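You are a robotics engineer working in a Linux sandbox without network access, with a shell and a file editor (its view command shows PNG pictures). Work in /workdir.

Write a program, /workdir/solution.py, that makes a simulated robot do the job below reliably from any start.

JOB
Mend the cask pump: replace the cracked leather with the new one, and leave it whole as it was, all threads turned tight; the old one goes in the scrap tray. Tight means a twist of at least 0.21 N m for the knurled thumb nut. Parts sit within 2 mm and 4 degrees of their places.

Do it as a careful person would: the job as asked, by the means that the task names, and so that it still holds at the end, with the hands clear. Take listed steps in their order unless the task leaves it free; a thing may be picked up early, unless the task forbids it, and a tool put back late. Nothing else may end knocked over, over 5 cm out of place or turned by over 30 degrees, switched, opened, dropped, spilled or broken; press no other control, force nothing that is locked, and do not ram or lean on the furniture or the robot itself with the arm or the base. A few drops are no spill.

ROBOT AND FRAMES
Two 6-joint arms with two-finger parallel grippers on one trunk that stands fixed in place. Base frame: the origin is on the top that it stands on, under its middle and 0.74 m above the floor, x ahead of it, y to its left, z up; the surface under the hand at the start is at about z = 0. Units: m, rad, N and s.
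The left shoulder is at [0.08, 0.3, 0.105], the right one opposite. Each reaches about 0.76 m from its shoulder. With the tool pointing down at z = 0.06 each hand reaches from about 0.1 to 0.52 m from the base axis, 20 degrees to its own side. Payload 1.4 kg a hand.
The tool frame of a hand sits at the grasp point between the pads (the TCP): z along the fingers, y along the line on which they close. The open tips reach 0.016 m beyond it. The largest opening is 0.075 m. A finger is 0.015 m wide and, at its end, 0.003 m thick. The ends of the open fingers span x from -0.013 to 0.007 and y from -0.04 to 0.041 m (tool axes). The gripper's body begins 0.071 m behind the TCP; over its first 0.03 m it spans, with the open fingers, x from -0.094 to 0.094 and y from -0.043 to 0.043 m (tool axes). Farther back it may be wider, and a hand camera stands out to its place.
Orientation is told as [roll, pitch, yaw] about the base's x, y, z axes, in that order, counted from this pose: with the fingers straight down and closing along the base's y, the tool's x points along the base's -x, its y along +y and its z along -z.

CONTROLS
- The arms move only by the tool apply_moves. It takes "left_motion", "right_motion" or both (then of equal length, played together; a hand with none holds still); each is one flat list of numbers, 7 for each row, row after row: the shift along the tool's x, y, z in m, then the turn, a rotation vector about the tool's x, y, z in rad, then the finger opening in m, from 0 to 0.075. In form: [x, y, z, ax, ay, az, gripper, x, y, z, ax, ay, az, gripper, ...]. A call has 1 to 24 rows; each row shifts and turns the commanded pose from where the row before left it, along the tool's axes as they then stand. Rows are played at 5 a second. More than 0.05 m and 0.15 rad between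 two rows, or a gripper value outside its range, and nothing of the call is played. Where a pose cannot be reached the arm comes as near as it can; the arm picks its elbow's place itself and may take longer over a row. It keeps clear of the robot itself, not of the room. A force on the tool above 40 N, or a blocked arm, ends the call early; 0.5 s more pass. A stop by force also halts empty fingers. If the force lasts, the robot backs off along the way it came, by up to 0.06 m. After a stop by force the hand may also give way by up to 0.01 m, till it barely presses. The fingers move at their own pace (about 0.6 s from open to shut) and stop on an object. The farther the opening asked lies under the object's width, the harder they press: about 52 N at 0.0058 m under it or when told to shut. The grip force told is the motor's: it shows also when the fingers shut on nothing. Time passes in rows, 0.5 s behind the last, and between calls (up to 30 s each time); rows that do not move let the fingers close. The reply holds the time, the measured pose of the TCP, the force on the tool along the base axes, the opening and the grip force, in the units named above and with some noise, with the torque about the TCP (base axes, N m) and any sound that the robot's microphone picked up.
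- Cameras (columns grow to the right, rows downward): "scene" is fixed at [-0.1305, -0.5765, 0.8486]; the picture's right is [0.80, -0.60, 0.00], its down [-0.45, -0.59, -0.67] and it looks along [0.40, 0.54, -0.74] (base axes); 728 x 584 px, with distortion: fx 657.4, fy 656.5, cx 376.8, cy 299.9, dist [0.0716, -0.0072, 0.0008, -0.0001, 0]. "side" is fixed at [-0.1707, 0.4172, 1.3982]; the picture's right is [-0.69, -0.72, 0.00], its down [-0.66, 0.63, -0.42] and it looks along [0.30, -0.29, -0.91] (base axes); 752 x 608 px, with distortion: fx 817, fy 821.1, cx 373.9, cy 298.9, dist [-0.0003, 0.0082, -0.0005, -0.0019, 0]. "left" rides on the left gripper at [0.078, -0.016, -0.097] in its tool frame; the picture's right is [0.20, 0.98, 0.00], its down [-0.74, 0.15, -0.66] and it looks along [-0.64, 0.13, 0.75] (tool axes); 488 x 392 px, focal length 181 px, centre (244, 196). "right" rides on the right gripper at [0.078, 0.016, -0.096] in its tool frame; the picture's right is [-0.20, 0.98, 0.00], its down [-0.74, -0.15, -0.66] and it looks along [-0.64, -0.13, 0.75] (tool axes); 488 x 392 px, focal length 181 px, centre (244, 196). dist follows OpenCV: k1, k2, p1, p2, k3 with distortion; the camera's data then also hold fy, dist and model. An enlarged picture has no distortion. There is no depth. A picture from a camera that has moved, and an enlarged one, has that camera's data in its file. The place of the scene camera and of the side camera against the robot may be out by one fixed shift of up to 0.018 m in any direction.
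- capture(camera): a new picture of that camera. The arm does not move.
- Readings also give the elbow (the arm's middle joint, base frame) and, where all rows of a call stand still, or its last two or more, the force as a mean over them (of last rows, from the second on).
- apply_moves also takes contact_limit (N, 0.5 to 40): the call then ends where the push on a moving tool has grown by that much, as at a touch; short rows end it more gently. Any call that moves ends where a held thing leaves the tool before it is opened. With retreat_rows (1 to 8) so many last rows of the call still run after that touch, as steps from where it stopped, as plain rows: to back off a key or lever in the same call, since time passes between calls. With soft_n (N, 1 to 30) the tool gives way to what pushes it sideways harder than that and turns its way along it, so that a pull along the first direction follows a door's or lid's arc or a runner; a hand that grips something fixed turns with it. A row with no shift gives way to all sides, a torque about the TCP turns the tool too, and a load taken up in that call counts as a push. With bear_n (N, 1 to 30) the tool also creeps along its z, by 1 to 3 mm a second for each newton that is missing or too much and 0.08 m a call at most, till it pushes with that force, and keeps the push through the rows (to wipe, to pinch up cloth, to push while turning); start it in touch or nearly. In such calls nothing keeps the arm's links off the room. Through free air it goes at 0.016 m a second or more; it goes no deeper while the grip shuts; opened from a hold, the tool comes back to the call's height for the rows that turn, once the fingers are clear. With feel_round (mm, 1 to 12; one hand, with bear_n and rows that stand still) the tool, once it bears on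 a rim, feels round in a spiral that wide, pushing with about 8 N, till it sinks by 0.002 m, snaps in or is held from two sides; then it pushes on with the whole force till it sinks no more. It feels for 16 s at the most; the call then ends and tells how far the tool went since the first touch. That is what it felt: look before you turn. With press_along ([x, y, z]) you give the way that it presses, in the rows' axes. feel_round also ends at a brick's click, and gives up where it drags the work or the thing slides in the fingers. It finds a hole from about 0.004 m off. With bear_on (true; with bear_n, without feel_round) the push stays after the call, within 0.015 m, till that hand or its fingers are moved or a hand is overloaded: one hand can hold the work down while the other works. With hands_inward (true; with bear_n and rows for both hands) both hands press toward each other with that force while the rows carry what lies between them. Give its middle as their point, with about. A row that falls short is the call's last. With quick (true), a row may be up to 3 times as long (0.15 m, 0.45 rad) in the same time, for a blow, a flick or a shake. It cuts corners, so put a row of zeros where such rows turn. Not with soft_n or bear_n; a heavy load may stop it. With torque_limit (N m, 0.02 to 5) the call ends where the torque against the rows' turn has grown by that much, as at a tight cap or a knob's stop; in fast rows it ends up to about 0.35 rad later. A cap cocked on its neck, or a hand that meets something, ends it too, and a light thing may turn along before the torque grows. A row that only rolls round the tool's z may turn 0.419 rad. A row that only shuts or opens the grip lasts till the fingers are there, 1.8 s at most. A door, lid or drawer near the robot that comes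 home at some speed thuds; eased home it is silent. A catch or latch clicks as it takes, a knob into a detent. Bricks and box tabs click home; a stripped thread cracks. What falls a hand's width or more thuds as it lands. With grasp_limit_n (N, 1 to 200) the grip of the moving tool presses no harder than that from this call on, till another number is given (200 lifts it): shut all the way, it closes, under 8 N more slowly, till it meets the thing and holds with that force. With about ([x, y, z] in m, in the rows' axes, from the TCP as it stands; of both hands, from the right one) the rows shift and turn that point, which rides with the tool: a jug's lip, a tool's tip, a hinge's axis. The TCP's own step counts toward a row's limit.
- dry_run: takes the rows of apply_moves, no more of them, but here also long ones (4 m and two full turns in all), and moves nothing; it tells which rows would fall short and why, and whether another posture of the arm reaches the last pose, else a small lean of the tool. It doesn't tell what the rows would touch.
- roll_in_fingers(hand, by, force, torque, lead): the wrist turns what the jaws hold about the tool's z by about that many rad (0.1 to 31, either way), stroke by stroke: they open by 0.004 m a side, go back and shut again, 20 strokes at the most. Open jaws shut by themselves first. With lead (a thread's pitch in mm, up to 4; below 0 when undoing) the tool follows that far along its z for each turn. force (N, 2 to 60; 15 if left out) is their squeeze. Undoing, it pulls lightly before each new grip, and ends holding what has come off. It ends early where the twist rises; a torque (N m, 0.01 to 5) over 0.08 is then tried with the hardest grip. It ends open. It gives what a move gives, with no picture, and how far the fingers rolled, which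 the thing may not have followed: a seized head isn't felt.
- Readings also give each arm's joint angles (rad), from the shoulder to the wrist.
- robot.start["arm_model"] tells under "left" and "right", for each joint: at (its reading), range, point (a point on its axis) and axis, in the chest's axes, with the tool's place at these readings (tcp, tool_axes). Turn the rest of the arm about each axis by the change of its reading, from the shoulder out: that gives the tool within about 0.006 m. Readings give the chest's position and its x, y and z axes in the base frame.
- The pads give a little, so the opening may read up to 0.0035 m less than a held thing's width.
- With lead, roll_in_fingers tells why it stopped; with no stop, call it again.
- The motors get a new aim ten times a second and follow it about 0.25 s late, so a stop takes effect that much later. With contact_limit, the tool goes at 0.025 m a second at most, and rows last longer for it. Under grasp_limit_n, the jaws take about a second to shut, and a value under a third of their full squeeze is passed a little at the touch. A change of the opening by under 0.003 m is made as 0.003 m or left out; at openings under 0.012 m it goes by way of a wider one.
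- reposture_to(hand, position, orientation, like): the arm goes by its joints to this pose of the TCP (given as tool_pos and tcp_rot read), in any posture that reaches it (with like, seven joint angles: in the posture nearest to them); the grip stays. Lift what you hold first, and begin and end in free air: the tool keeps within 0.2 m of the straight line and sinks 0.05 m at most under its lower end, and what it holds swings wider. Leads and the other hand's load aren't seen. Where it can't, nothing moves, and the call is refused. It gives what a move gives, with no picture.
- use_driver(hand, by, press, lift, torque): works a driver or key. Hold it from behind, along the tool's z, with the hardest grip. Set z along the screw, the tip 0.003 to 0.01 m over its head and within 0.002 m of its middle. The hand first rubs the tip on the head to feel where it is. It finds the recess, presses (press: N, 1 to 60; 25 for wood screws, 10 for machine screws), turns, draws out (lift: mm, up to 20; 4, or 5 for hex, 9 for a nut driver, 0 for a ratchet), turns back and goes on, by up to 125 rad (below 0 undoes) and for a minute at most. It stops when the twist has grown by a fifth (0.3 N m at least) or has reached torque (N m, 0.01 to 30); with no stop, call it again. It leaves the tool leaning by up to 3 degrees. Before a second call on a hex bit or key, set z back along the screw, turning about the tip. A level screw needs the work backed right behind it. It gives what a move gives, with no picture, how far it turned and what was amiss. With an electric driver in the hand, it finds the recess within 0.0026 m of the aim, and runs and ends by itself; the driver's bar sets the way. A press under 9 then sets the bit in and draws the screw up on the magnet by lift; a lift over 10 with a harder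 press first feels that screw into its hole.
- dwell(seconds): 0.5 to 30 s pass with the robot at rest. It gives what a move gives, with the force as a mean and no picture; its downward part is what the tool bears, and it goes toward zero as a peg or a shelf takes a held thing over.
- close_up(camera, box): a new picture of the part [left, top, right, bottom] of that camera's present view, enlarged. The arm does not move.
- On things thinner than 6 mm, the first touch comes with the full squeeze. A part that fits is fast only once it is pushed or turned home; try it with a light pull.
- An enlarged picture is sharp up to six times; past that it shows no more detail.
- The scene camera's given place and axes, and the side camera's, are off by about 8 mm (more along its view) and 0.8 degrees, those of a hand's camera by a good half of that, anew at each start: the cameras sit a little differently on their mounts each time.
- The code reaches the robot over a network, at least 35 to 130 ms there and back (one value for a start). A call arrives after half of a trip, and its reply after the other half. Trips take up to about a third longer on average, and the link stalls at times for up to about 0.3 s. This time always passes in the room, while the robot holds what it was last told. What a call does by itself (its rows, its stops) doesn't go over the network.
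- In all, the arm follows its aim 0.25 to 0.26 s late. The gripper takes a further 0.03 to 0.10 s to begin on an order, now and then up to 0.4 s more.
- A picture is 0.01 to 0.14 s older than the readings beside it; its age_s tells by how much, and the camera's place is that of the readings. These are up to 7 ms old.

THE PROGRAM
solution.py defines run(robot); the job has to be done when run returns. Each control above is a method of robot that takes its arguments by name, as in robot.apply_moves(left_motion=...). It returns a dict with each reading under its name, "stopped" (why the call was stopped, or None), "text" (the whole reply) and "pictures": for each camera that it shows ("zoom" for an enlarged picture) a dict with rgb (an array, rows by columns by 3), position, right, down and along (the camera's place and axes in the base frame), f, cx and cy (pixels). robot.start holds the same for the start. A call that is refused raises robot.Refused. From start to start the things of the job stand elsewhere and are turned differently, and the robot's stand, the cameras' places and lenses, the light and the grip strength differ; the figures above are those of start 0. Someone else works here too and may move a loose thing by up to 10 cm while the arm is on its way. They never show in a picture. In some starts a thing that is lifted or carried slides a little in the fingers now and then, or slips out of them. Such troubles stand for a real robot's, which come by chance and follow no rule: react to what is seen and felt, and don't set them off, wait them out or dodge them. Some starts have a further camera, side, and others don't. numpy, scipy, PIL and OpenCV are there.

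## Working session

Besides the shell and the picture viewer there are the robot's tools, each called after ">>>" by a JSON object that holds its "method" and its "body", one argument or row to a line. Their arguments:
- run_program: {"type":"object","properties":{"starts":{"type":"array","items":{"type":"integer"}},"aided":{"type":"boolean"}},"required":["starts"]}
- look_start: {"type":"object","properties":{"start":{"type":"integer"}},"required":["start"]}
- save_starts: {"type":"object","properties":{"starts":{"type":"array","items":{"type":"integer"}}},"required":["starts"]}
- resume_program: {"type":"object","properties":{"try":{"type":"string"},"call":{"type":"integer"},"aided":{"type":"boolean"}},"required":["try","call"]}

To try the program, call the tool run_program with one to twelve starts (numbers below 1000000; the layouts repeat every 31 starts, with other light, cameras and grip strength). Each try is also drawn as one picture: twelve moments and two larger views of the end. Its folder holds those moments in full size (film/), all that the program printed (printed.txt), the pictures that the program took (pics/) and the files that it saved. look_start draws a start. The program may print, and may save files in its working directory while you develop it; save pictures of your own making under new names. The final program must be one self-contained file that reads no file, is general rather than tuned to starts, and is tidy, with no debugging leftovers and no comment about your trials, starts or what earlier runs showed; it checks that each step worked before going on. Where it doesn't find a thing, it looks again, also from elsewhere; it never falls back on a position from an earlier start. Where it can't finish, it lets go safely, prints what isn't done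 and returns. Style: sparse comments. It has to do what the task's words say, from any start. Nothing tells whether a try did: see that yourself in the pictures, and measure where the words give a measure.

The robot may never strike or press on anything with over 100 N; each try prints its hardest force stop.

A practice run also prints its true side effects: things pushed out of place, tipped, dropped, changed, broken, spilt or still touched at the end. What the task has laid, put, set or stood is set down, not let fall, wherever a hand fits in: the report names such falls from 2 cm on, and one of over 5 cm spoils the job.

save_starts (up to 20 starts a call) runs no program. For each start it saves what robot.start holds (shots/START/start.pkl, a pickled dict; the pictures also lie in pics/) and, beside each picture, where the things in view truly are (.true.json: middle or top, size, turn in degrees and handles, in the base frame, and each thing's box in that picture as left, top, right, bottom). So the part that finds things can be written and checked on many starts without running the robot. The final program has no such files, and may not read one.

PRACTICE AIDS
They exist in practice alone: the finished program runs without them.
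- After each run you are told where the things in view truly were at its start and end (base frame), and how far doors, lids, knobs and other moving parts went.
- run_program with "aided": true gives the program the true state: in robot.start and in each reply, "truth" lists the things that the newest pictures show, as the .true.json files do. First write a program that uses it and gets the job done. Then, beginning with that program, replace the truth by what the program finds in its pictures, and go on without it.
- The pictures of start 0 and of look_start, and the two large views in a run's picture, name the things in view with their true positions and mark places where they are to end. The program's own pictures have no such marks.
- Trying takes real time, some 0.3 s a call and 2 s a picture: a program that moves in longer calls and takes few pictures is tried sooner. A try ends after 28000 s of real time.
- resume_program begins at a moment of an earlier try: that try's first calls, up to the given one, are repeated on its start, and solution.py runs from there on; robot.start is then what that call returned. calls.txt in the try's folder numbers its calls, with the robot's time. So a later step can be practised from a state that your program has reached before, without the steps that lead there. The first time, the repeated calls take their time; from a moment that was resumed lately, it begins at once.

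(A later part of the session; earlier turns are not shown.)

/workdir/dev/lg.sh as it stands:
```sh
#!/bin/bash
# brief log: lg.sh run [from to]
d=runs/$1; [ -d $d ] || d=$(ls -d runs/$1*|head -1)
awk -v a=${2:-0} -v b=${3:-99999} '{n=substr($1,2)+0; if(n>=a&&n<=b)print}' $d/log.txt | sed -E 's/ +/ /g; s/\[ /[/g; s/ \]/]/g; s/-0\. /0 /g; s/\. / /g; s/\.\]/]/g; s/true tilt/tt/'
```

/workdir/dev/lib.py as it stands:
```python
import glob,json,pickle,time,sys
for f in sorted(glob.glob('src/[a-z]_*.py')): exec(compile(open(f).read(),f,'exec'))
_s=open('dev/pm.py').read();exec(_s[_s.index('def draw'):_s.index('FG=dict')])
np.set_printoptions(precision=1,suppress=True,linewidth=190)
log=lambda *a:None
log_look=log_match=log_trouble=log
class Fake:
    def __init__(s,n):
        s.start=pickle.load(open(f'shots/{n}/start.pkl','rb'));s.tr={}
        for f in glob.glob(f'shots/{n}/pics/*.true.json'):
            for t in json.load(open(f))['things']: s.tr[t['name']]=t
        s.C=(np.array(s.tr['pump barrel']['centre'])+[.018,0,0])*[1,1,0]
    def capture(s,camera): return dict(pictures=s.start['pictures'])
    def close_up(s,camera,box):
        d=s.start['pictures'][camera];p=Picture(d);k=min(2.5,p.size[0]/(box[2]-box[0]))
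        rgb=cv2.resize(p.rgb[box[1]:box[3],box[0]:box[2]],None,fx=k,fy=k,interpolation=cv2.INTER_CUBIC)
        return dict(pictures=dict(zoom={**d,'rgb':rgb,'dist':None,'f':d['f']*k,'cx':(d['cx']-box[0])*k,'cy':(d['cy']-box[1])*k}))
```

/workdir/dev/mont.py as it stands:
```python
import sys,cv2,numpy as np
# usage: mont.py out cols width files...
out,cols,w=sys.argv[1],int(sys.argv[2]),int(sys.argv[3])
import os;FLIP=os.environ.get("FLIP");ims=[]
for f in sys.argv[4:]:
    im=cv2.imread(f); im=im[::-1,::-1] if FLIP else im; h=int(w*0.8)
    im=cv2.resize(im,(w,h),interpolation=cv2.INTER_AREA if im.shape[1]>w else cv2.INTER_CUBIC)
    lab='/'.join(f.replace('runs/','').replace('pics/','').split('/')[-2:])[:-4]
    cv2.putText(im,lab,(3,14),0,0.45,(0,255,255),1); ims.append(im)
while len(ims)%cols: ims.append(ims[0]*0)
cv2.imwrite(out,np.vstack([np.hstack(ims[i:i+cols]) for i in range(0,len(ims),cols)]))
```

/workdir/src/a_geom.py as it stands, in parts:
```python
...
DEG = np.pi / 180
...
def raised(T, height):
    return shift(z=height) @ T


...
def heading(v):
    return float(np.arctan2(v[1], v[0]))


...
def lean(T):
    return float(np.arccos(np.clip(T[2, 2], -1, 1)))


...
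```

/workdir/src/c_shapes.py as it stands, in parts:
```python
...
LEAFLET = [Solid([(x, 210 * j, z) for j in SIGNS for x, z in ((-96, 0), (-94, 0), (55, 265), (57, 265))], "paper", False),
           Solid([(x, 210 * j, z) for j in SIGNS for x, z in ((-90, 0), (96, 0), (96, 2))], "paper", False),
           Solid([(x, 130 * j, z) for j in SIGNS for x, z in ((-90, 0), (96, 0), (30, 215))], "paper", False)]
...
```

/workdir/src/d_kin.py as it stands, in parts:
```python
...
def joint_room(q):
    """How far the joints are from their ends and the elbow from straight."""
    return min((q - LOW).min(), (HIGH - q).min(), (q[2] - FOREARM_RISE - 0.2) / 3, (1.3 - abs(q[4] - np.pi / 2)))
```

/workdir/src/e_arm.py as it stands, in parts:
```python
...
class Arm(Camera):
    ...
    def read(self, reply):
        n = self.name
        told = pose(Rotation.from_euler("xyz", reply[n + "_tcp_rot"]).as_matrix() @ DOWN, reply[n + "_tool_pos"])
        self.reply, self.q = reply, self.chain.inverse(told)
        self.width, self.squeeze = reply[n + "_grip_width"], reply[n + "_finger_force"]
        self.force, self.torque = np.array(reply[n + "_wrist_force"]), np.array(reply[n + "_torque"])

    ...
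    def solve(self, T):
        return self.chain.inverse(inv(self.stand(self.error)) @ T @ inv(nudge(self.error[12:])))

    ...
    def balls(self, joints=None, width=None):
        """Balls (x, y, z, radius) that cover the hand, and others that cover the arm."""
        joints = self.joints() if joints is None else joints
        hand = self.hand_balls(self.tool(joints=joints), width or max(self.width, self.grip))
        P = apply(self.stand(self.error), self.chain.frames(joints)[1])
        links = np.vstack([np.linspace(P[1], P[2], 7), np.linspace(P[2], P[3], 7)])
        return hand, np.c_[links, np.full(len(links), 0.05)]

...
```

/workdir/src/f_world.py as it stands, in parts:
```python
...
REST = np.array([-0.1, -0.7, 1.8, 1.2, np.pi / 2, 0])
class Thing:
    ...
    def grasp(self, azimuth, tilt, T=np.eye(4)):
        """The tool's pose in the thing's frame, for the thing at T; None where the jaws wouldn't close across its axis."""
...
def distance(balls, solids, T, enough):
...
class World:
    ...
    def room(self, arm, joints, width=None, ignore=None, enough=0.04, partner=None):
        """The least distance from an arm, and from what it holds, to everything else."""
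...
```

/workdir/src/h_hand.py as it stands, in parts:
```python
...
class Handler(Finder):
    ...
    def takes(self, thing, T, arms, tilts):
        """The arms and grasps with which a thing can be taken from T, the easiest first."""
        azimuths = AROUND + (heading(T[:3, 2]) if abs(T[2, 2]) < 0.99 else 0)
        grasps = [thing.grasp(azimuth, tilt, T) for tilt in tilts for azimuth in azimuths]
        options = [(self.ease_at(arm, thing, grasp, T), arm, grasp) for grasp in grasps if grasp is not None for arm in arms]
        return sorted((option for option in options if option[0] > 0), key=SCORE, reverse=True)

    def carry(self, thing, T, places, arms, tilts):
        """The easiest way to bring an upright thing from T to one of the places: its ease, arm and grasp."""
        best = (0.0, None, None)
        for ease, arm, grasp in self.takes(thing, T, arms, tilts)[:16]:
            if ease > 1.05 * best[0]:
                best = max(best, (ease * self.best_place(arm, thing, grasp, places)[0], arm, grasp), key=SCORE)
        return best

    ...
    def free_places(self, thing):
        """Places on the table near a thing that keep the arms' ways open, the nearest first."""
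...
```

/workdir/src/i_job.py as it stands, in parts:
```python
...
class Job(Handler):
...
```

```bash
cd /workdir/runs/035_start25; ls fit06[4-9]* fit07*; python ../../dev/mont.py /tmp/m.png 3 560 fit0680.jpg fit0690.jpg fit0724.jpg fit0733.jpg fit0776.jpg fit0785.jpg; cd ../..; for s in 3 15 2; do echo == $s; dev/lg.sh 035_start$s | grep -vE " turn |leaflet|mount|match" | awk '/STEP|take|TROUBLE|STOP/{print;next} /look/{ if ($0 !~ /nut.*at\[-?[01](\.[0-9])? -?6[345]/) print}' | cut -c1-170 | sed -n '6,200p' | grep -vE "q[0-9./]+ \[[^]]*\] *$" | head -60; done
```

```text
fit0673.jpg
fit0676.jpg
fit0680.jpg
fit0685.jpg
fit0687.jpg
fit0690.jpg
fit0721.jpg
fit0724.jpg
fit0733.jpg
fit0769.jpg
fit0771.jpg
fit0773.jpg
fit0776.jpg
fit0785.jpg
== 3
[38 59s] STEP 1 take_off_nuts cpu 22
[493 662s] look l OK q0.91/156 [-1.5 -1 0.9] | nut q0.60/20 d[-0.4 -4.7 14.3 -33.9 5.5 0.1] at[119.7 21.5 26.5] lean 1.6 err[2.7 -5.2 14] tt 1
[495 664s] look l OK q0.89/177 [-0.5 -1 1] | nut q0.87/23 d[-0.5 -2.6 5.4 24.4 0.1 -1.6] at[122 22.7 19.7] lean 1.3 err[4.1 -8.4 19.2] tt 2
[497 666s] look l OK q0.90/174 [-0.6 -0.5 0.1] | nut q0.80/20 d[-0.4 1.6 -4.9 -44.6 -7.4 -1.9] at[121.7 24.3 15.1] lean 3.6 err[2.3 -6.3 14.5] tt 1
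[499 667s] look l FAIL q0.94/124 [-0.5 -0.6 0.7] | nut q0.38/52 d[-0.1 0 -0.2 1.6 -0.5 -0.2] at[125 22.5 14.4] lean 1.5 err[2.8 -6.5 13.9] tt 2
[507 682s] look l OK q1.00/104 [-1.4 -0.7 0.5] | nut q0.66/82 d[1.2 3.6 -0.3 0.3 -1.1 -0] at[132.2 23.9 -0.3] lean 0.1 err[1.2 -2.1 -0.8] tt 0
[765 1055s] look r OK q0.87/119 [0.8 0.3 2.1] | nut q0.93/27 d[0.1 0 0.4 3.7 -4.4 -0.1] at[99.6 -150.1 11.4] lean 0.6 err[0.7 1.9 -1.1] tt 0
[767 1056s] look r OK q0.97/65 [0.2 -0.3 0.3] | nut q0.90/58 d[0.1 -0.1 -0.1 5.6 -6.6 -0.1] at[95.9 -148.3 3.2] lean 0.2 err[1 1.7 -1.3] tt 0
[772 1061s] look r OK q1.00/65 [0.1 0 0.9] | nut q0.82/77 d[0 -0.5 -0.1 -2.8 3.3 -0.2] at[99.4 -147.8 -0.1] lean 0.3 err[0.4 0.2 -0.6] tt 0
[772 1061s] STEP 2 take_off_barrel cpu 39
[772 1061s] take barrel left 1.0 -60 55
[775 1070s] look l OK q0.80/17 [-0.1 0.1 -0.3] | barrel q0.96/147 d[0.6 -1.1 0.4 3.4 -0.6 -7.2] at[0.5 -1.1 75.4] lean 0.2 err[0.8 -1.3 0.4] tt 0
[778 1074s] look l OK q0.80/25 [-1.2 -0.3 -0.4] | barrel q0.89/193 d[-0.5 0.9 -0.1 0.2 1.7 5.4] at[0.1 -0.2 75.3] lean 0.2 err[0.5 -0.5 0.4] tt 0
[787 1088s] look l OK q0.00/0 [0 0 0] | barrel q0.85/202 d[-1.1 1.1 0.6 -18.2 24.3 -4.8] at[198.7 -72.1 35] lean 1.4 err[3.7 0.3 2.3] tt 2
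[789 1090s] look l OK q0.00/0 [0 0 0] | barrel q0.84/203 d[0 -0.1 -0.1 -1.7 0.4 -1.9] at[198 -73.3 5.8] lean 0.1 err[3.6 1.3 0.8] tt 1
[796 1099s] look l OK q0.00/0 [0 0.1 -0.2] | barrel q0.94/162 d[-0.1 -0.5 0 0.9 -0.8 -2.9] at[200.6 -74.6 0] lean 0.1 err[2.9 2 0.1] tt 0
[796 1099s] STEP 3 scrap_old cpu 40
[796 1099s] take cracked leather left 1.0 -75 40
[798 1104s] look l OK q0.96/232 [0.1 0.2 -0] | cracked leather q0.94/31 d[0.1 -0.4 0 -0.2 1.1 -0.5] at[0.1 -0.4 70] lean 0.1 err[0.1 -0.4 -0.3] tt 0
[801 1107s] look l OK q0.92/293 [0.3 1 0.1] | cracked leather q0.89/53 d[0 0 -0.1 1.1 -0.1 -0] at[0.1 -0.3 69.9] lean 0.1 err[0.1 -0.3 -0.4] tt 0
[808 1120s] look l OK q0.00/0 [0 0 -0] | cracked leather q0.92/59 d[0 -0.1 -0.6 3.8 1.1 0.1] at[-42.1 -273.1 65] lean 1.8 err[2.1 -3.3 0.7] tt 2
[810 1122s] look l OK q0.00/0 [0 0 0] | cracked leather q0.90/60 d[0.1 -0.2 -0.1 -1.7 -0.9 -0.2] at[-40.6 -271.4 66.5] lean 1.5 err[1.7 -3.6 1.2] tt 1
[811 1122s] look l OK q0.00/0 [-0.1 0 -3.5] | tray q0.96/106 d[0.3 0.8 0.2 1.4 1.3 1] at[-40 -271.9 -1.5] lean 1.1 err[0.2 -1.9 -1.5] tt 0
[813 1124s] look l OK q0.00/0 [0 0 -0] | cracked leather q0.86/59 d[0.1 -0.4 -0.1 -6.9 -2 -0.1] at[-40 -270.9 31.8] lean 1.0 err[1.2 -4 -1.5] tt 1
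[815 1126s] look l OK q0.00/0 [0 0 -0] | cracked leather q0.91/80 d[0 0.1 0 0.6 0 -0] at[-40.1 -270.7 4.9] lean 1.7 err[1.1 -3.9 -0.4] tt 2
[820 1131s] look l OK q0.00/0 [-0.1 0.3 -1.3] | cracked leather q0.78/101 d[-0.3 -1.3 0.2 -3.6 -1.2 0.1] at[-38.2 -275.7 2.7] lean 1.0 err[0.9 -3.7 -1.6] tt 0
[820 1131s] STEP 4 seat_new cpu 42
[820 1131s] take new leather left 1.0 45 30
[823 1138s] look l OK q0.00/0 [0 0 0] | new leather q0.98/62 d[-0.4 4.6 0 -1.1 1.7 -0.5] at[21.9 238.4 -0.1] lean 0.4 err[-0.1 5.4 -0.4] tt 0
[826 1141s] look l OK q0.00/0 [-0.1 0.1 -0] | new leather q0.98/96 d[0.4 -0.3 0 -0.4 1 -0] at[22.2 238.2 -0.1] lean 0.4 err[0.2 5.1 -0.4] tt 0
[832 1156s] look l OK q0.95/207 [-0.2 1 -0.3] | new leather q0.97/62 d[-0.5 -0.4 -0.4 -6.8 6.8 -1.1] at[-1.1 -1.3 99.5] lean 0.8 err[0.9 -1.4 -1.7] tt 1
[834 1158s] look l OK q0.94/327 [-0.1 -0.1 0.4] | new leather q0.93/89 d[-0.1 -0.1 0 -1.8 1.4 -0.6] at[0.5 -1.1 77.9] lean 0.5 err[0.5 -1.2 -1.3] tt 1
[846 1171s] look l OK q0.95/378 [-0.5 -0.1 -0.1] | new leather q1.00/65 d[0.4 -0.4 0.1 -0.9 -0.3 0.1] at[-0.9 0.1 70.1] lean 0.1 err[0.1 0.1 -0.2] tt 0
[846 1171s] STEP 5 refit_barrel cpu 43
[848 1173s] take barrel left 1.0 -58 55
[850 1177s] look l OK q0.00/0 [0 0 -0.2] | barrel q0.96/160 d[0.9 -0.6 0.1 0.4 -1.1 -0.3] at[201.7 -74.7 0.1] lean 0.1 err[4 1.8 0.1] tt 0
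[853 1181s] look l OK q0.00/0 [0.1 0 -0.1] | barrel q0.89/203 d[-0.2 0.3 0 0 -0.4 -1.1] at[201.4 -74.4 0.1] lean 0.1 err[3.7 2 0.1] tt 0
[860 1193s] look l OK q0.00/0 [0 0 -0] | barrel q0.88/191 d[-3.2 1.7 0.6 -3.2 23 -16.7] at[-2.3 1.7 111.3] lean 1.2 err[2.6 -1.3 1.7] tt 2
[863 1199s] look r OK q0.95/300 [0.3 0.1 -0.6] | barrel q0.92/148 d[-1.1 0.2 -0.8 2.4 7.4 -0.6] at[-3.9 3.3 108.9] lean 1.8 err[1.8 0.2 0.5] tt 2
[871 1207s] look r OK q0.97/290 [-0.1 0.1 -0] | barrel q0.91/129 d[-0.8 0.3 -0.7 0 -0.1 -3.4] at[0.4 0.2 97.3] lean 0.1 err[1.7 0.2 -0.7] tt 0
[878 1217s] look l OK q0.40/20 [-0.3 -0.1 -0.2] | barrel q0.97/147 d[0.7 0.7 0.9 6.6 -0.2 -3.1] at[0.6 -0.6 75.9] lean 0.4 err[0.9 -0.1 1] tt 0
[878 1217s] STEP 6 put_on_nuts cpu 45
[878 1217s] take nut left 0.87 -96 41
[883 1230s] look l OK q0.84/118 [-0.3 -0.3 0.7] | nut q0.76/45 d[-0.3 1.1 0 1.3 -0.8 0.3] at[131.3 24.5 -0.3] lean 0.1 err[0.3 -1.5 -0.8] tt 0
[886 1233s] look l OK q0.87/53 [0.7 -0.2 0.4] | nut q0.78/67 d[0.4 1 0 -0.1 -0.5 -0.1] at[131.1 25.6 -0.4] lean 0.2 err[0.1 -0.4 -0.9] tt 0
[1486 2001s] take nut right 1.0 -4 45
[1490 2012s] look r OK q0.64/72 [0 0.2 -0] | nut q0.81/36 d[5.1 -1.3 0.1 -0.3 -1.9 -0.1] at[104.6 -148.8 -0] lean 0.2 err[5.6 -0.8 -0.5] tt 0
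[1492 2014s] look r OK q1.00/60 [-1.1 1.1 -1.1] | nut q0.76/41 d[-1.1 1.3 0.1 0.2 -15.6 -1.2] at[103.4 -147.7 0.1] lean 0.8 err[4.3 0.4 -0.4] tt 0
[1495 2016s] look r OK q0.84/31 [0.2 0.5 0.4] | nut q0.69/72 d[-0.8 0.1 0 -1 -2.7 -0.2] at[102.6 -147.6 0.1] lean 1.0 err[3.4 0.4 -0.4] tt 0
[1503 2028s] look r OK q0.87/165 [4.4 1.6 1.6] | nut q0.95/22 d[-1.7 -0.8 0.6 -6.5 -7.1 -1.5] at[10.6 -60.4 103.8] lean 1.8 err[-0.6 1.4 -0.7] tt 3
[1505 2030s] look r OK q0.89/153 [2.6 -0.1 0.4] | nut q0.78/27 d[-0.6 -0.3 0.2 -4.3 -16.1 -1.1] at[-2.1 -63.8 103.7] lean 0.6 err[-0.1 0.1 0.2] tt 1
[1725 2343s] STEP 7 tighten_nuts cpu 64
[1945 2649s] STEP 8 stand_back cpu 69
== 15
[36 52s] STEP 1 take_off_nuts cpu 22
[375 528s] look l OK q0.86/131 [0.1 0.4 -0.8] | nut q0.88/26 d[0 -0.1 0 -2.5 0.9 -0.1] at[-128.1 -25.4 11.6] lean 0.8 err[0.9 -1.5 1.1] tt 1
[377 529s] look l OK q0.99/80 [-0.3 0.1 -0.4] | nut q0.91/55 d[0 0 -0.1 -2.3 0.8 0.1] at[-128.4 -25.5 4.9] lean 0.8 err[-0.4 -1.6 -0.6] tt 1
[383 536s] look l OK q0.99/80 [-0.5 0.2 -0.8] | nut q0.91/87 d[-0.1 0.9 0 -0.7 1.9 0.4] at[-127.5 -26.2 -0] lean 0.1 err[0.5 -1.2 -0.5] tt 0
[634 911s] look r OK q0.88/106 [0.5 0.3 0.7] | nut q0.88/24 d[0 0 -0.2 10.5 -13.3 -0.1] at[121.2 -78.2 10.3] lean 0.2 err[0.1 -0.2 0.8] tt 1
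[636 912s] look r OK q0.96/130 [-0.1 0.4 -0.1] | nut q0.85/60 d[0 -0.1 -0.2 10.2 -13.2 0.2] at[121.7 -75.5 3.9] lean 0.5 err[-0.3 0.5 0.4] tt 1
[642 918s] look r OK q0.96/119 [1 -0.8 -0.5] | nut q0.87/78 d[1.5 0.3 0.2 4.1 -5.9 -0.5] at[122.9 -74 0.2] lean 0.4 err[-0.1 1 -0.3] tt 0
[642 918s] STEP 2 take_off_barrel cpu 41
[642 918s] take barrel right 1.0 60 55
[644 924s] look r OK q0.92/39 [-0.1 -0.3 -0.3] | barrel q0.89/148 d[0.2 0.9 0.1 0 0.6 5.2] at[0 0.8 75.1] lean 0.0 err[0.4 0.7 0.1] tt 0
[647 927s] look r OK q0.86/29 [-0.5 0.2 -0.5] | barrel q0.87/189 d[0.5 -0.6 0.2 0.4 -1.7 -0.2] at[0.5 0.2 75.2] lean 0.1 err[0.7 0.1 0.3] tt 0
[656 941s] look r OK q0.00/0 [0 0 -0] | barrel q0.83/189 d[-1 -0.3 1.3 26.6 24.9 3.7] at[200.8 -181 32.4] lean 1.5 err[1 -1 1.7] tt 2
[658 943s] look r OK q0.00/0 [0 0 -0] | barrel q0.85/192 d[0.1 0.2 0 1.7 1.1 0.9] at[199.1 -176.3 33] lean 0.2 err[1.4 -1.4 1.1] tt 1
[660 945s] look r OK q0.00/0 [0 0 -0] | barrel q0.83/195 d[0 0 0 -0.3 1.1 0.1] at[199.2 -176.5 6.2] lean 0.5 err[1.6 -1.2 1.2] tt 1
[666 952s] look r OK q0.00/0 [0 -0.1 -0.2] | barrel q0.96/160 d[-0.3 0.1 0 -0.7 -1.5 -3.7] at[200.6 -175.6 0] lean 0.1 err[0.6 -1.6 0.1] tt 0
[666 952s] STEP 3 scrap_old cpu 43
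[666 952s] take cracked leather right 1.0 60 40
[668 958s] look r OK q0.92/231 [0.6 -0.4 -0.2] | cracked leather q0.94/35 d[0.6 0.6 0 2.9 -1 0.1] at[0.6 0.6 70] lean 0.2 err[0.6 0.6 -0.2] tt 0
[671 960s] look r OK q0.96/328 [0.1 0.3 0] | cracked leather q0.88/52 d[0 0 0 -0.2 -2.1 -0.1] at[0.7 0.6 70] lean 0.2 err[0.6 0.6 -0.2] tt 0
[680 975s] look r OK q0.00/0 [0 0 0] | cracked leather q0.74/54 d[0.1 0.6 0.5 -7.2 6.6 -0.2] at[-39.1 -270.7 68.6] lean 2.0 err[-1.8 -2.9 -1.6] tt 2
[681 975s] look r OK q0.00/0 [0.1 0 -0.1] | tray q0.81/156 d[-2.5 -0.9 0 -0.8 0.6 18.4] at[-41.7 -272.2 -2] lean 1.2 err[-1.5 -2.4 -2] tt 0
[683 977s] look r OK q0.00/0 [0 0 -0] | cracked leather q0.80/50 d[0 0.3 0 8.1 -5.8 -0.7] at[-42.1 -271.6 33.3] lean 1.1 err[-1 -2.7 -1] tt 2
[685 979s] look r OK q0.00/0 [0 0 -0] | cracked leather q0.79/76 d[-0.1 0.2 0.2 -6.7 6.4 0.1] at[-41.5 -272.5 9.7] lean 1.8 err[-0.2 -2.7 -1.6] tt 2
[692 987s] look r OK q0.00/0 [-0.1 0 -1.4] | cracked leather q0.85/91 d[-0.2 0.5 0.3 2.5 -16.2 -1.3] at[-40.6 -272.1 2.3] lean 0.7 err[-0.5 -2.1 -1.9] tt 0
[692 987s] STEP 4 seat_new cpu 45
[692 987s] take new leather left 1.0 -89 30
[695 997s] look l OK q0.97/88 [0.1 0 0.5] | new leather q1.00/58 d[0.2 -1.5 0 1.8 -0.1 0.4] at[-91.5 141.5 -0.5] lean 0.2 err[0.6 -1.5 -0.7] tt 0
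[698 1000s] look l OK q0.99/116 [-0.3 -0.4 0.9] | new leather q0.94/102 d[-0.2 -0.4 0 0.8 -0.2 -0.2] at[-91.7 141.1 -0.5] lean 0.2 err[0.3 -1.9 -0.7] tt 0
[703 1011s] look l OK q0.97/242 [-1.3 -1 -0.7] | new leather q0.89/57 d[0.1 0.1 -0.4 8.8 0.3 -0.7] at[-1.6 -1.2 97.9] lean 1.0 err[2.6 -0.2 -1.4] tt 0
[705 1013s] look l OK q0.96/342 [-0.7 -0.8 -0.2] | new leather q0.94/80 d[0.2 0 0 -0.3 0.3 -0.5] at[-0.9 -0.2 78.2] lean 0.3 err[2.1 -0.2 -1] tt 0
[716 1024s] look l OK q0.95/359 [-0.4 -0.6 -0.2] | new leather q0.97/71 d[0.1 0.8 -0.2 -2.7 -3.6 -0.3] at[-0.3 0.2 69.8] lean 0.3 err[0.7 0.2 -0.5] tt 0
[716 1024s] STEP 5 refit_barrel cpu 46
[718 1030s] take new leather left 1.0 -76 30
[720 1032s] look l OK q0.94/234 [-0.3 0 0.4] | new leather q1.00/38 d[1.4 0.3 0 2.3 0.8 0.3] at[-0.6 0.4 70.1] lean 0.1 err[0.4 0.4 -0.2] tt 0
[723 1035s] look l OK q0.96/362 [-0.1 0.2 0.3] | new leather q0.95/60 d[-0.1 -0.1 0 0.4 1 -0.1] at[-0.7 0.3 70] lean 0.0 err[0.3 0.3 -0.2] tt 0
[729 1043s] look l OK q0.98/215 [0 0.6 -0.5] | new leather q0.97/59 d[0.1 0 -0.6 17.1 4.3 0.2] at[0.7 0.2 100.1] lean 1.4 err[-0.3 -1 -0.1] tt 0
[731 1045s] look l OK q0.95/356 [0 0.3 -0.3] | new leather q0.96/81 d[0.2 -0.2 -0.1 -2 0.3 -0.4] at[0.2 -0.5 75.8] lean 0.7 err[0.2 -0.6 -0.4] tt 0
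[743 1058s] look l OK q0.95/385 [0.1 0.1 -0.3] | new leather q1.00/68 d[-0.2 -0.6 0.3 1.2 1.5 0] at[-0.8 0.2 70.3] lean 0.1 err[0.3 0.2 0] tt 0
[743 1058s] take barrel right 0.96 38 55
[746 1068s] look r OK q0.00/0 [0 0 0.1] | barrel q0.98/152 d[1.4 -0.7 0 -0.8 -0.4 -2.1] at[201.3 -177 0] lean 0.1 err[1.3 -2.9 0] tt 0
[749 1071s] look r OK q0.00/0 [0 -0.1 0.3] | barrel q0.90/215 d[-0.3 0.3 0 -0.5 -0.1 3.4] at[201.2 -176.6 -0] lean 0.2 err[1.3 -2.5 0] tt 0
[759 1086s] look r OK q0.20/17 [0 0 -0] | barrel q0.84/204 d[-0.2 -0.8 1.4 0.8 -4.7 -8] at[-1.3 -0.6 105.5] lean 0.6 err[3.2 -0.7 1.6] tt 1
[761 1090s] look l OK q0.98/288 [0.2 0.5 -0.6] | barrel q0.92/143 d[-2.2 -0.4 -1.3 -8.8 -2.2 -1.1] at[-4 -1 103] lean 1.1 err[0.3 -0.5 0.1] tt 1
[769 1097s] look l OK q0.96/281 [0.5 0.3 0] | barrel q0.90/135 d[-0.1 0.2 0.2 7 5.7 -2.7] at[0.1 1.7 98.3] lean 0.7 err[0.8 -0.1 -0.6] tt 1
[771 1098s] look l OK q0.97/278 [0.1 0.1 -0.1] | barrel q0.96/144 d[-0.7 0.2 -0.5 0.7 1.5 1] at[-0.5 0.6 97.4] lean 0.4 err[1.2 -0.8 -0.4] tt 1
[778 1108s] look r OK q0.71/24 [-0.4 0.4 -0.2] | barrel q0.93/148 d[1.9 -0.2 0.6 0.9 0.5 1.9] at[1.4 0.6 75.6] lean 0.1 err[1.7 -0.5 0.7] tt 0
[778 1108s] STEP 6 put_on_nuts cpu 49
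[778 1108s] take nut left 0.97 -50 45
[782 1122s] look l FAIL q0.90/166 [0 -0.3 -0.1] | nut q0.05/41 d[0.3 -0.1 0 -0.2 -0.4 0] at[-127.2 -26.3 -0] lean 0.1 err[73.8 -38.3 -0.5] tt 0
[782 1122s] TROUBLE the nut isn't seen ['persist:1718', 'put_on_nuts:1683', 'run_down:1563', 'set_on:1544', 'fetch:1316', 'take:1302', 'pick:1246']
[791 1146s] take nut left 1.0 -135 45
[793 1150s] look l OK q0.85/18 [0.2 0.1 -0] | nut q0.97/34 d[0.3 -1 0 2.1 -0.1 0.1] at[-202.5 10.4 0.1] lean 0.2 err[-1.5 -1.6 -0.4] tt 0
[796 1153s] look l OK q0.00/0 [0.1 -0.3 0.2] | nut q0.89/74 d[-0.8 1 0 -0.6 2 0.2] at[-203.2 11.4 0.1] lean 0.2 err[-2.2 -0.6 -0.4] tt 0
[802 1166s] look l OK q0.97/192 [-0.5 0.3 -0.2] | nut q0.92/24 d[0.1 0 -0.1 -2.6 2.8 0.1] at[-2.2 65 104.8] lean 0.6 err[0.9 -1.1 -0.7] tt 0
[1065 1541s] take nut right 1.0 33 45
[1068 1552s] look r OK q0.88/136 [0.2 0.3 0.6] | nut q0.94/35 d[-0.1 -0.4 0 -0.8 0.6 0.1] at[122.8 -74.4 0.2] lean 0.4 err[-0.2 0.6 -0.3] tt 0
[1071 1555s] look r OK q1.00/127 [-0.1 0.5 0.3] | nut q0.98/55 d[0 0.3 0 0.1 0.8 -0.1] at[122.8 -74.1 0.2] lean 0.3 err[-0.2 0.9 -0.3] tt 0
[1079 1567s] look r OK q0.88/168 [2.6 -0.9 -0.9] | nut q1.00/20 d[0.4 0.3 0.8 4.1 -7.5 0.5] at[5.4 -66 103.9] lean 1.0 err[0.3 1.1 -0.6] tt 2
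[1317 1905s] STEP 7 tighten_nuts cpu 73
[1543 2224s] STEP 8 stand_back cpu 78
== 2
[36 50s] STEP 1 take_off_nuts cpu 22
[495 665s] look l OK q0.86/128 [-0.3 0.6 -0.9] | nut q0.96/24 d[0.1 -0.1 0.6 1.7 0.4 0] at[-131.2 -42.1 12] lean 0.7 err[-0.1 -2.2 0.5] tt 1
[497 666s] look l OK q0.99/85 [0 0.2 -0.4] | nut q0.89/55 d[0.2 0 -0.1 -2.7 0.6 0.1] at[-129.9 -42.8 6.5] lean 0.4 err[0.1 -1.8 -0] tt 1
[503 672s] look l OK q0.98/86 [-0.5 0.3 -0.9] | nut q0.91/79 d[-0.5 0.7 -0.1 -0.4 1.3 -0.1] at[-128.4 -45.1 -0.1] lean 0.1 err[0.7 -1.1 -0.6] tt 0
[827 1140s] look r OK q1.00/52 [1.2 0.4 1.7] | nut q0.94/33 d[0.1 0.1 0.6 5.5 -6.9 0.1] at[69.7 -167.4 11.1] lean 0.1 err[-0.4 -1.4 0.6] tt 0
[829 1141s] look r OK q0.20/4 [0 -0.1 0] | nut q0.84/67 d[0 0 -0.1 7 -9.2 0] at[69.5 -171.7 3.6] lean 0.5 err[-0.6 -0.6 0.1] tt 1
[834 1147s] look r OK q0.20/7 [-0.1 0.4 -0.1] | nut q0.93/83 d[0.7 -0.2 0 -1.4 0.2 0.5] at[70.3 -170.2 0] lean 0.1 err[-0.7 -1.2 -0.5] tt 0
[834 1147s] STEP 2 take_off_barrel cpu 40
[834 1147s] take barrel right 0.95 60 65
[836 1151s] look r OK q0.80/18 [-0.3 0.1 -0.7] | barrel q0.87/147 d[0.7 1.2 1.3 -0.5 0.4 -0.7] at[0.5 1.3 76.3] lean 0.0 err[0.8 1.3 1.3] tt 0
[839 1154s] look r OK q0.30/12 [-0.1 0.1 0.1] | barrel q0.84/178 d[0.1 -0.3 -0.1 1 0.2 1.1] at[0.6 1 76.2] lean 0.0 err[0.9 0.9 1.2] tt 0
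[849 1169s] look r OK q0.00/0 [0 0 -0] | barrel q0.90/178 d[-1.4 -1.5 1.1 26 32 -1.1] at[143.3 -369.6 32.5] lean 2.3 err[1.2 0 1] tt 3
[851 1171s] look r OK q0.00/0 [0 0 -0] | barrel q0.88/178 d[0 0.1 0 0.9 1.3 0.6] at[145.3 -369.1 5.3] lean 0.2 err[0.5 -1.7 0.4] tt 1
[858 1180s] look r OK q0.00/0 [0.2 -0.1 0.5] | barrel q0.97/157 d[0 0.2 -0.1 -1.9 -2.3 0.4] at[148.9 -368.2 -0.1] lean 0.2 err[-0.1 -2.3 -0.1] tt 0
[858 1180s] STEP 3 scrap_old cpu 41
[858 1180s] take cracked leather left 0.78 -45 40
[862 1192s] look l OK q0.99/215 [-0.9 0.4 -0.2] | cracked leather q0.83/29 d[0.2 0.2 -0.1 -0.8 2.4 0.2] at[0.2 0.2 69.9] lean 0.1 err[0.2 0.2 -0.3] tt 0
[865 1194s] look l OK q0.96/349 [-1.3 -0.2 0.4] | cracked leather q0.86/51 d[0.1 -0.3 0 -0.1 0.2 -0] at[0.3 -0.1 70] lean 0.2 err[0.4 -0.1 -0.3] tt 0
[874 1209s] look l OK q0.00/0 [0 0 0] | cracked leather q0.80/50 d[0.1 0.1 0.7 10.5 8.3 -0.2] at[-46.9 -273.2 64.7] lean 6.2 err[-0.1 -1.5 2.4] tt 6
[876 1210s] look l OK q0.00/0 [0 0 0] | cracked leather q0.82/51 d[0.1 0 0 0.8 0.1 -0.2] at[-47 -271.8 64.6] lean 6.3 err[0.8 -2 4.3] tt 6
[878 1211s] look l OK q0.00/0 [0 0 -0] | cracked leather q0.86/49 d[0.1 0.1 -0.1 0.3 -1.2 -0.3] at[-47.3 -271.6 65.1] lean 6.3 err[0.5 -1.9 3.8] tt 6
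[879 1211s] look l OK q0.00/0 [-0.3 -0.1 -0.1] | tray q0.60/176 d[14.3 -19.4 2.7 -18.4 9.7 157.9] at[-25.6 -262.8 0.1] lean 6.9 err[15 8.3 0] tt 0
[881 1214s] look l OK q0.00/0 [0 0 -0] | cracked leather q0.79/53 d[0.3 -0.1 0.1 -8 -8 -0.4] at[-26.5 -261.1 28.4] lean 6.4 err[1 -1.2 1.1] tt 6
[883 1215s] look l OK q0.00/0 [0 0 -0] | cracked leather q0.78/49 d[0.1 0 -0.2 6.8 6.6 -0.2] at[-25.4 -262.6 35.6] lean 6.5 err[1.2 -1.7 3.3] tt 6
[885 1217s] look l OK q0.00/0 [0 0 -0] | cracked leather q0.79/75 d[0.1 0.2 0.2 9 9.3 -0.1] at[-26.2 -262.5 8.5] lean 6.3 err[0.5 -2.7 1.1] tt 6
[890 1223s] look l OK q0.00/0 [-0.1 0.5 -2.1] | cracked leather q0.74/91 d[1.2 -2.2 0.2 76.5 -22.5 -0.1] at[-23.3 -266.9 4.5] lean 2.4 err[1.9 -4.5 0.3] tt 0
[890 1223s] STEP 4 seat_new cpu 44
[890 1223s] TROUBLE no hand can take the new leather ['persist:1718', 'seat_new:1645', 'fetch:1318', 'shunt:1310', 'hand_over:1362']
[890 1223s] TROUBLE no hand can take the new leather ['persist:1718', 'seat_new:1645', 'fetch:1318', 'shunt:1310', 'hand_over:1362']
[890 1223s] TROUBLE no hand can take the new leather ['persist:1718', 'seat_new:1645', 'fetch:1318', 'shunt:1310', 'hand_over:1362']
[890 1223s] TROUBLE no hand can take the new leather ['persist:1718', 'seat_new:1645', 'fetch:1318', 'shunt:1310', 'hand_over:1362']
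[890 1223s] TROUBLE no hand can take the new leather ['persist:1718', 'seat_new:1645', 'fetch:1318', 'shunt:1310', 'hand_over:1362']
[890 1223s] TROUBLE no hand can take the new leather ['persist:1718', 'seat_new:1645', 'fetch:1318', 'shunt:1310', 'hand_over:1362']
[890 1223s] TROUBLE no hand can take the new leather ['persist:1718', 'seat_new:1645', 'fetch:1318', 'shunt:1310', 'hand_over:1362']
[890 1223s] TROUBLE no hand can take the new leather ['persist:1718', 'seat_new:1645', 'fetch:1318', 'shunt:1310', 'hand_over:1362']
[890 1223s] TROUBLE no hand can take the new leather ['run:1792', 'persist:1723', 'persist:1718', 'seat_new:1645', 'fetch:1318', 'shunt:1310', 'hand_over:1362']
```

View /tmp/m.png

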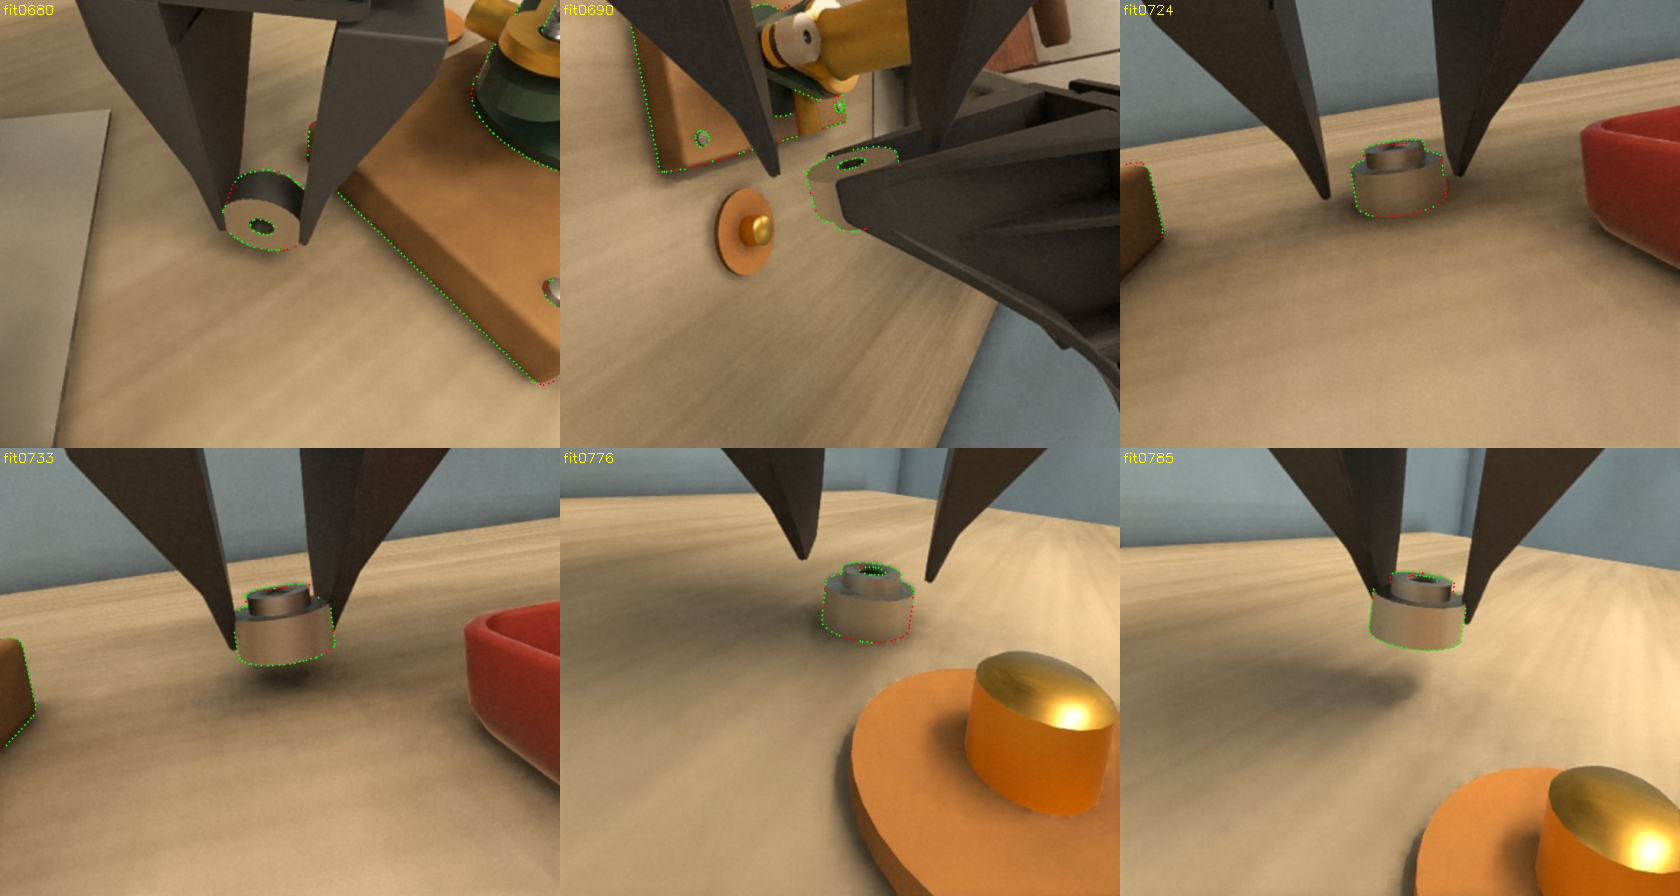

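```bash
cd /workdir; cat >> dev/lib.py <<'E'
import zlib
def load(run,k):
    st=pickle.loads(zlib.decompress(open(f'runs/{run}/state{k}.pkl','rb').read()))
    class R: start=st['S']
    job=Job(R);arms={a.name:a for a in job.arms}
    for a,d in zip(job.arms+job.cameras,st['A']): vars(a).update(d)
    for t,d in zip(job.threads,st['H']): vars(t).update(d);t.arm=arms.get(t.arm)
    for t,(T,h,w) in zip(job.things,st['T']): t.T,t.hand,t.width=T,arms.get(h),w
    return job
E
cat > /tmp/t.py <<'E'
exec(open('dev/lib.py').read())
j=load('035_start2',4);n=j.new;a=j.arms[0]
print(n.T[:3,3]*1000,lean(n.T)/DEG,a.error*1000)
print([(round(e,2),x.name,round(heading(g[:3,2])/DEG),round(180-lean(g)/DEG)) for e,x,g in j.takes(n,n.T,j.arms,n.tilts)])
print(j.carry(n,n.T,*n.errand)[:2], len(j.free_places(n)))
for t in j.things: print(t.name,t.T[:3,3]*1000)
E
python /tmp/t.py; grep -E "match (tray|pump)" runs/035_start2/log.txt
```

```text
[-16.1 213.7   0.4] 0.15126068445929425 [20.9 -5.3 -4.8  7.6 -3.7  7.1 -1.1 -3.5 -1.4 58.8 -9.4 27.3  1.7  0.4  1.   4.2 -1.3 -4.2]
[]
(0.0, None) 123
pump's foot [0. 0. 0.]
barrel [ 148.9 -368.2   -0.1]
nut [-128.4  -45.1   -0.1]
nut [  70.3 -170.2    0. ]
cracked leather [ -23.3 -266.9    4.5]
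new leather [-16.1 213.7   0.4]
tray [ -25.6 -262.8    0.1]
leaflet [217.6 242.5   0. ]
mast [-365.   -93.8    0. ]
[6 2s] match pump from [-299.5 1167.   486.1] q0.97 at [365.   93.7  13.1] lean 0 yaw -0 
[8 2s] match pump from [-248.2 -223.8  857.6] q0.85 at [390.5  96.2  12.2] lean 0 yaw -0 
[12 16s] match pump from [-299.5 1167.   486.1] q0.96 at [364.9  94.1  13.2] lean 0 yaw 0 
[14 16s] match pump from [-248.2 -223.8  857.6] q0.85 at [390.7  96.2  11.8] lean 1 yaw -0 
[34 50s] match tray from [-664.7 1073.1  473. ] q0.92 at [ -47.4 -273.7    0.1] lean 7 yaw 80  err[-6.5 -2.6  0. ] true tilt 0
```

```bash
cd /workdir; cat >> /tmp/t.py <<'E'
for tilt in (30,20,0):
  for az in (-45,0,45):
    T=n.T@n.grasp(az*DEG,tilt*DEG,n.T)
    for P in (T,raised(T,.032),T@n.approach):
        q=a.solve(P);h,l=a.balls(q,.035)
        print(tilt,az,round(joint_room(q-a.error[6:12]),2),round(j.room(a,q,.035,n,.04,REST)*1000,1),'floor',round((h[:,2]-h[:,3]).min()*1000,1),'leaf',round(distance(np.vstack([h,l[3:]]),LEAFLET,j.leaflet.T,.2)*1000))
print(n.T)
E
python /tmp/t.py | tail -31
```

```text
30 -45 0.64 -9.5 floor 9.1 leaf 11
30 -45 0.61 22.5 floor 41.1 leaf 43
30 -45 0.61 21.0 floor 39.4 leaf 41
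30 0 0.58 -9.5 floor 9.1 leaf 10
30 0 0.64 22.5 floor 41.1 leaf 42
30 0 0.63 21.0 floor 39.4 leaf 41
30 45 0.64 -9.6 floor 9.1 leaf 10
30 45 0.61 22.4 floor 41.1 leaf 42
30 45 0.62 20.8 floor 39.4 leaf 41
20 -45 0.6 -10.0 floor 8.6 leaf 10
20 -45 0.57 22.0 floor 40.6 leaf 42
20 -45 0.58 23.0 floor 41.5 leaf 43
20 0 0.62 -10.0 floor 8.6 leaf 10
20 0 0.59 22.0 floor 40.6 leaf 42
20 0 0.6 23.0 floor 41.5 leaf 43
20 45 0.6 -10.1 floor 8.6 leaf 10
20 45 0.57 21.9 floor 40.6 leaf 42
20 45 0.58 22.8 floor 41.5 leaf 43
0 -45 0.53 -9.5 floor 9.2 leaf 11
0 -45 0.5 22.5 floor 41.2 leaf 43
0 -45 0.49 25.5 floor 44.2 leaf 46
0 0 0.51 -9.5 floor 9.2 leaf 11
0 0 0.48 22.5 floor 41.2 leaf 43
0 0 0.47 25.5 floor 44.2 leaf 46
0 45 0.52 -9.6 floor 9.2 leaf 10
0 45 0.49 22.4 floor 41.2 leaf 42
0 45 0.49 25.4 floor 44.2 leaf 45
[[ 1.   0.   0.  -0. ]
 [-0.   1.  -0.   0.2]
 [-0.   0.   1.   0. ]
 [ 0.   0.   0.   1. ]]
```

```bash
cd /workdir/runs; python ../dev/mont.py /tmp/m.png 3 520 035_start2/match0034.jpg 035_start3/fit0493.jpg 035_start3/fit0499.jpg 035_start25/match0705.jpg 035_start25/match0707.jpg 035_start25/match0758.jpg; cat ../dev/t16.py
```

```text
exec(open('dev/lib.py').read())
from multiprocessing import Pool
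cv2.setNumThreads(1)
def one(s):
    global log_match
    r=Fake(s);out=[];ims=[]
    for cam in ('scene','side'):
        j=Job(r);j.cameras=[c for c in j.cameras if c.name==cam];j.eyes=lambda p:iter(j.cameras);Q=[]
        def log_match(picture,camera,thing,best):
            Q.append(round(best[0],2))
            if best[1] is not None and len(Q)==1:
                l=Outline(picture,[(thing.solids,inv(camera)@best[1]),*j.scene(camera,thing)],1);o,g=l.measure(2)
                cv2.imwrite(f'/tmp/d_{thing.name[:3]}_{s}_{cam}.jpg',draw(V(dict(line=l,off=o,good=g)),2 if picture.size[0]<500 else 1))
        t0=time.time();o=f'{s} {cam:5s}'
        try:
            j.find_pump();T=inv(j.mast.T);o+=f' pump {(T[:3,3]-r.C)*1000} {heading(T[:3,0])/DEG:.1f} {[float(q) for q in Q]}'
            for t,n,reach in ((j.leaflet,'leaflet',.6),(j.tray,'scrap tray',.4),(j.new,'new leather',.4)):
                Q.clear();j.search(t,np.zeros(3),(reach,))
                o+=f' | {n[-4:]} '+('NONE' if t.T is None else f"{np.round((t.T[:3,3]+r.C-r.tr[n]['centre'])[:2]*1000)}" if n in r.tr else '?')+f' {[float(q) for q in Q]}'
        except Trouble as e: o+=f' {e} {Q}'
        out.append(o+f' {time.time()-t0:.0f}s')
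    return '\n'.join(out)
with Pool() as p:
    for o in p.imap(one,[int(a) for a in sys.argv[1:]] or range(31)): print(o,flush=True)
```

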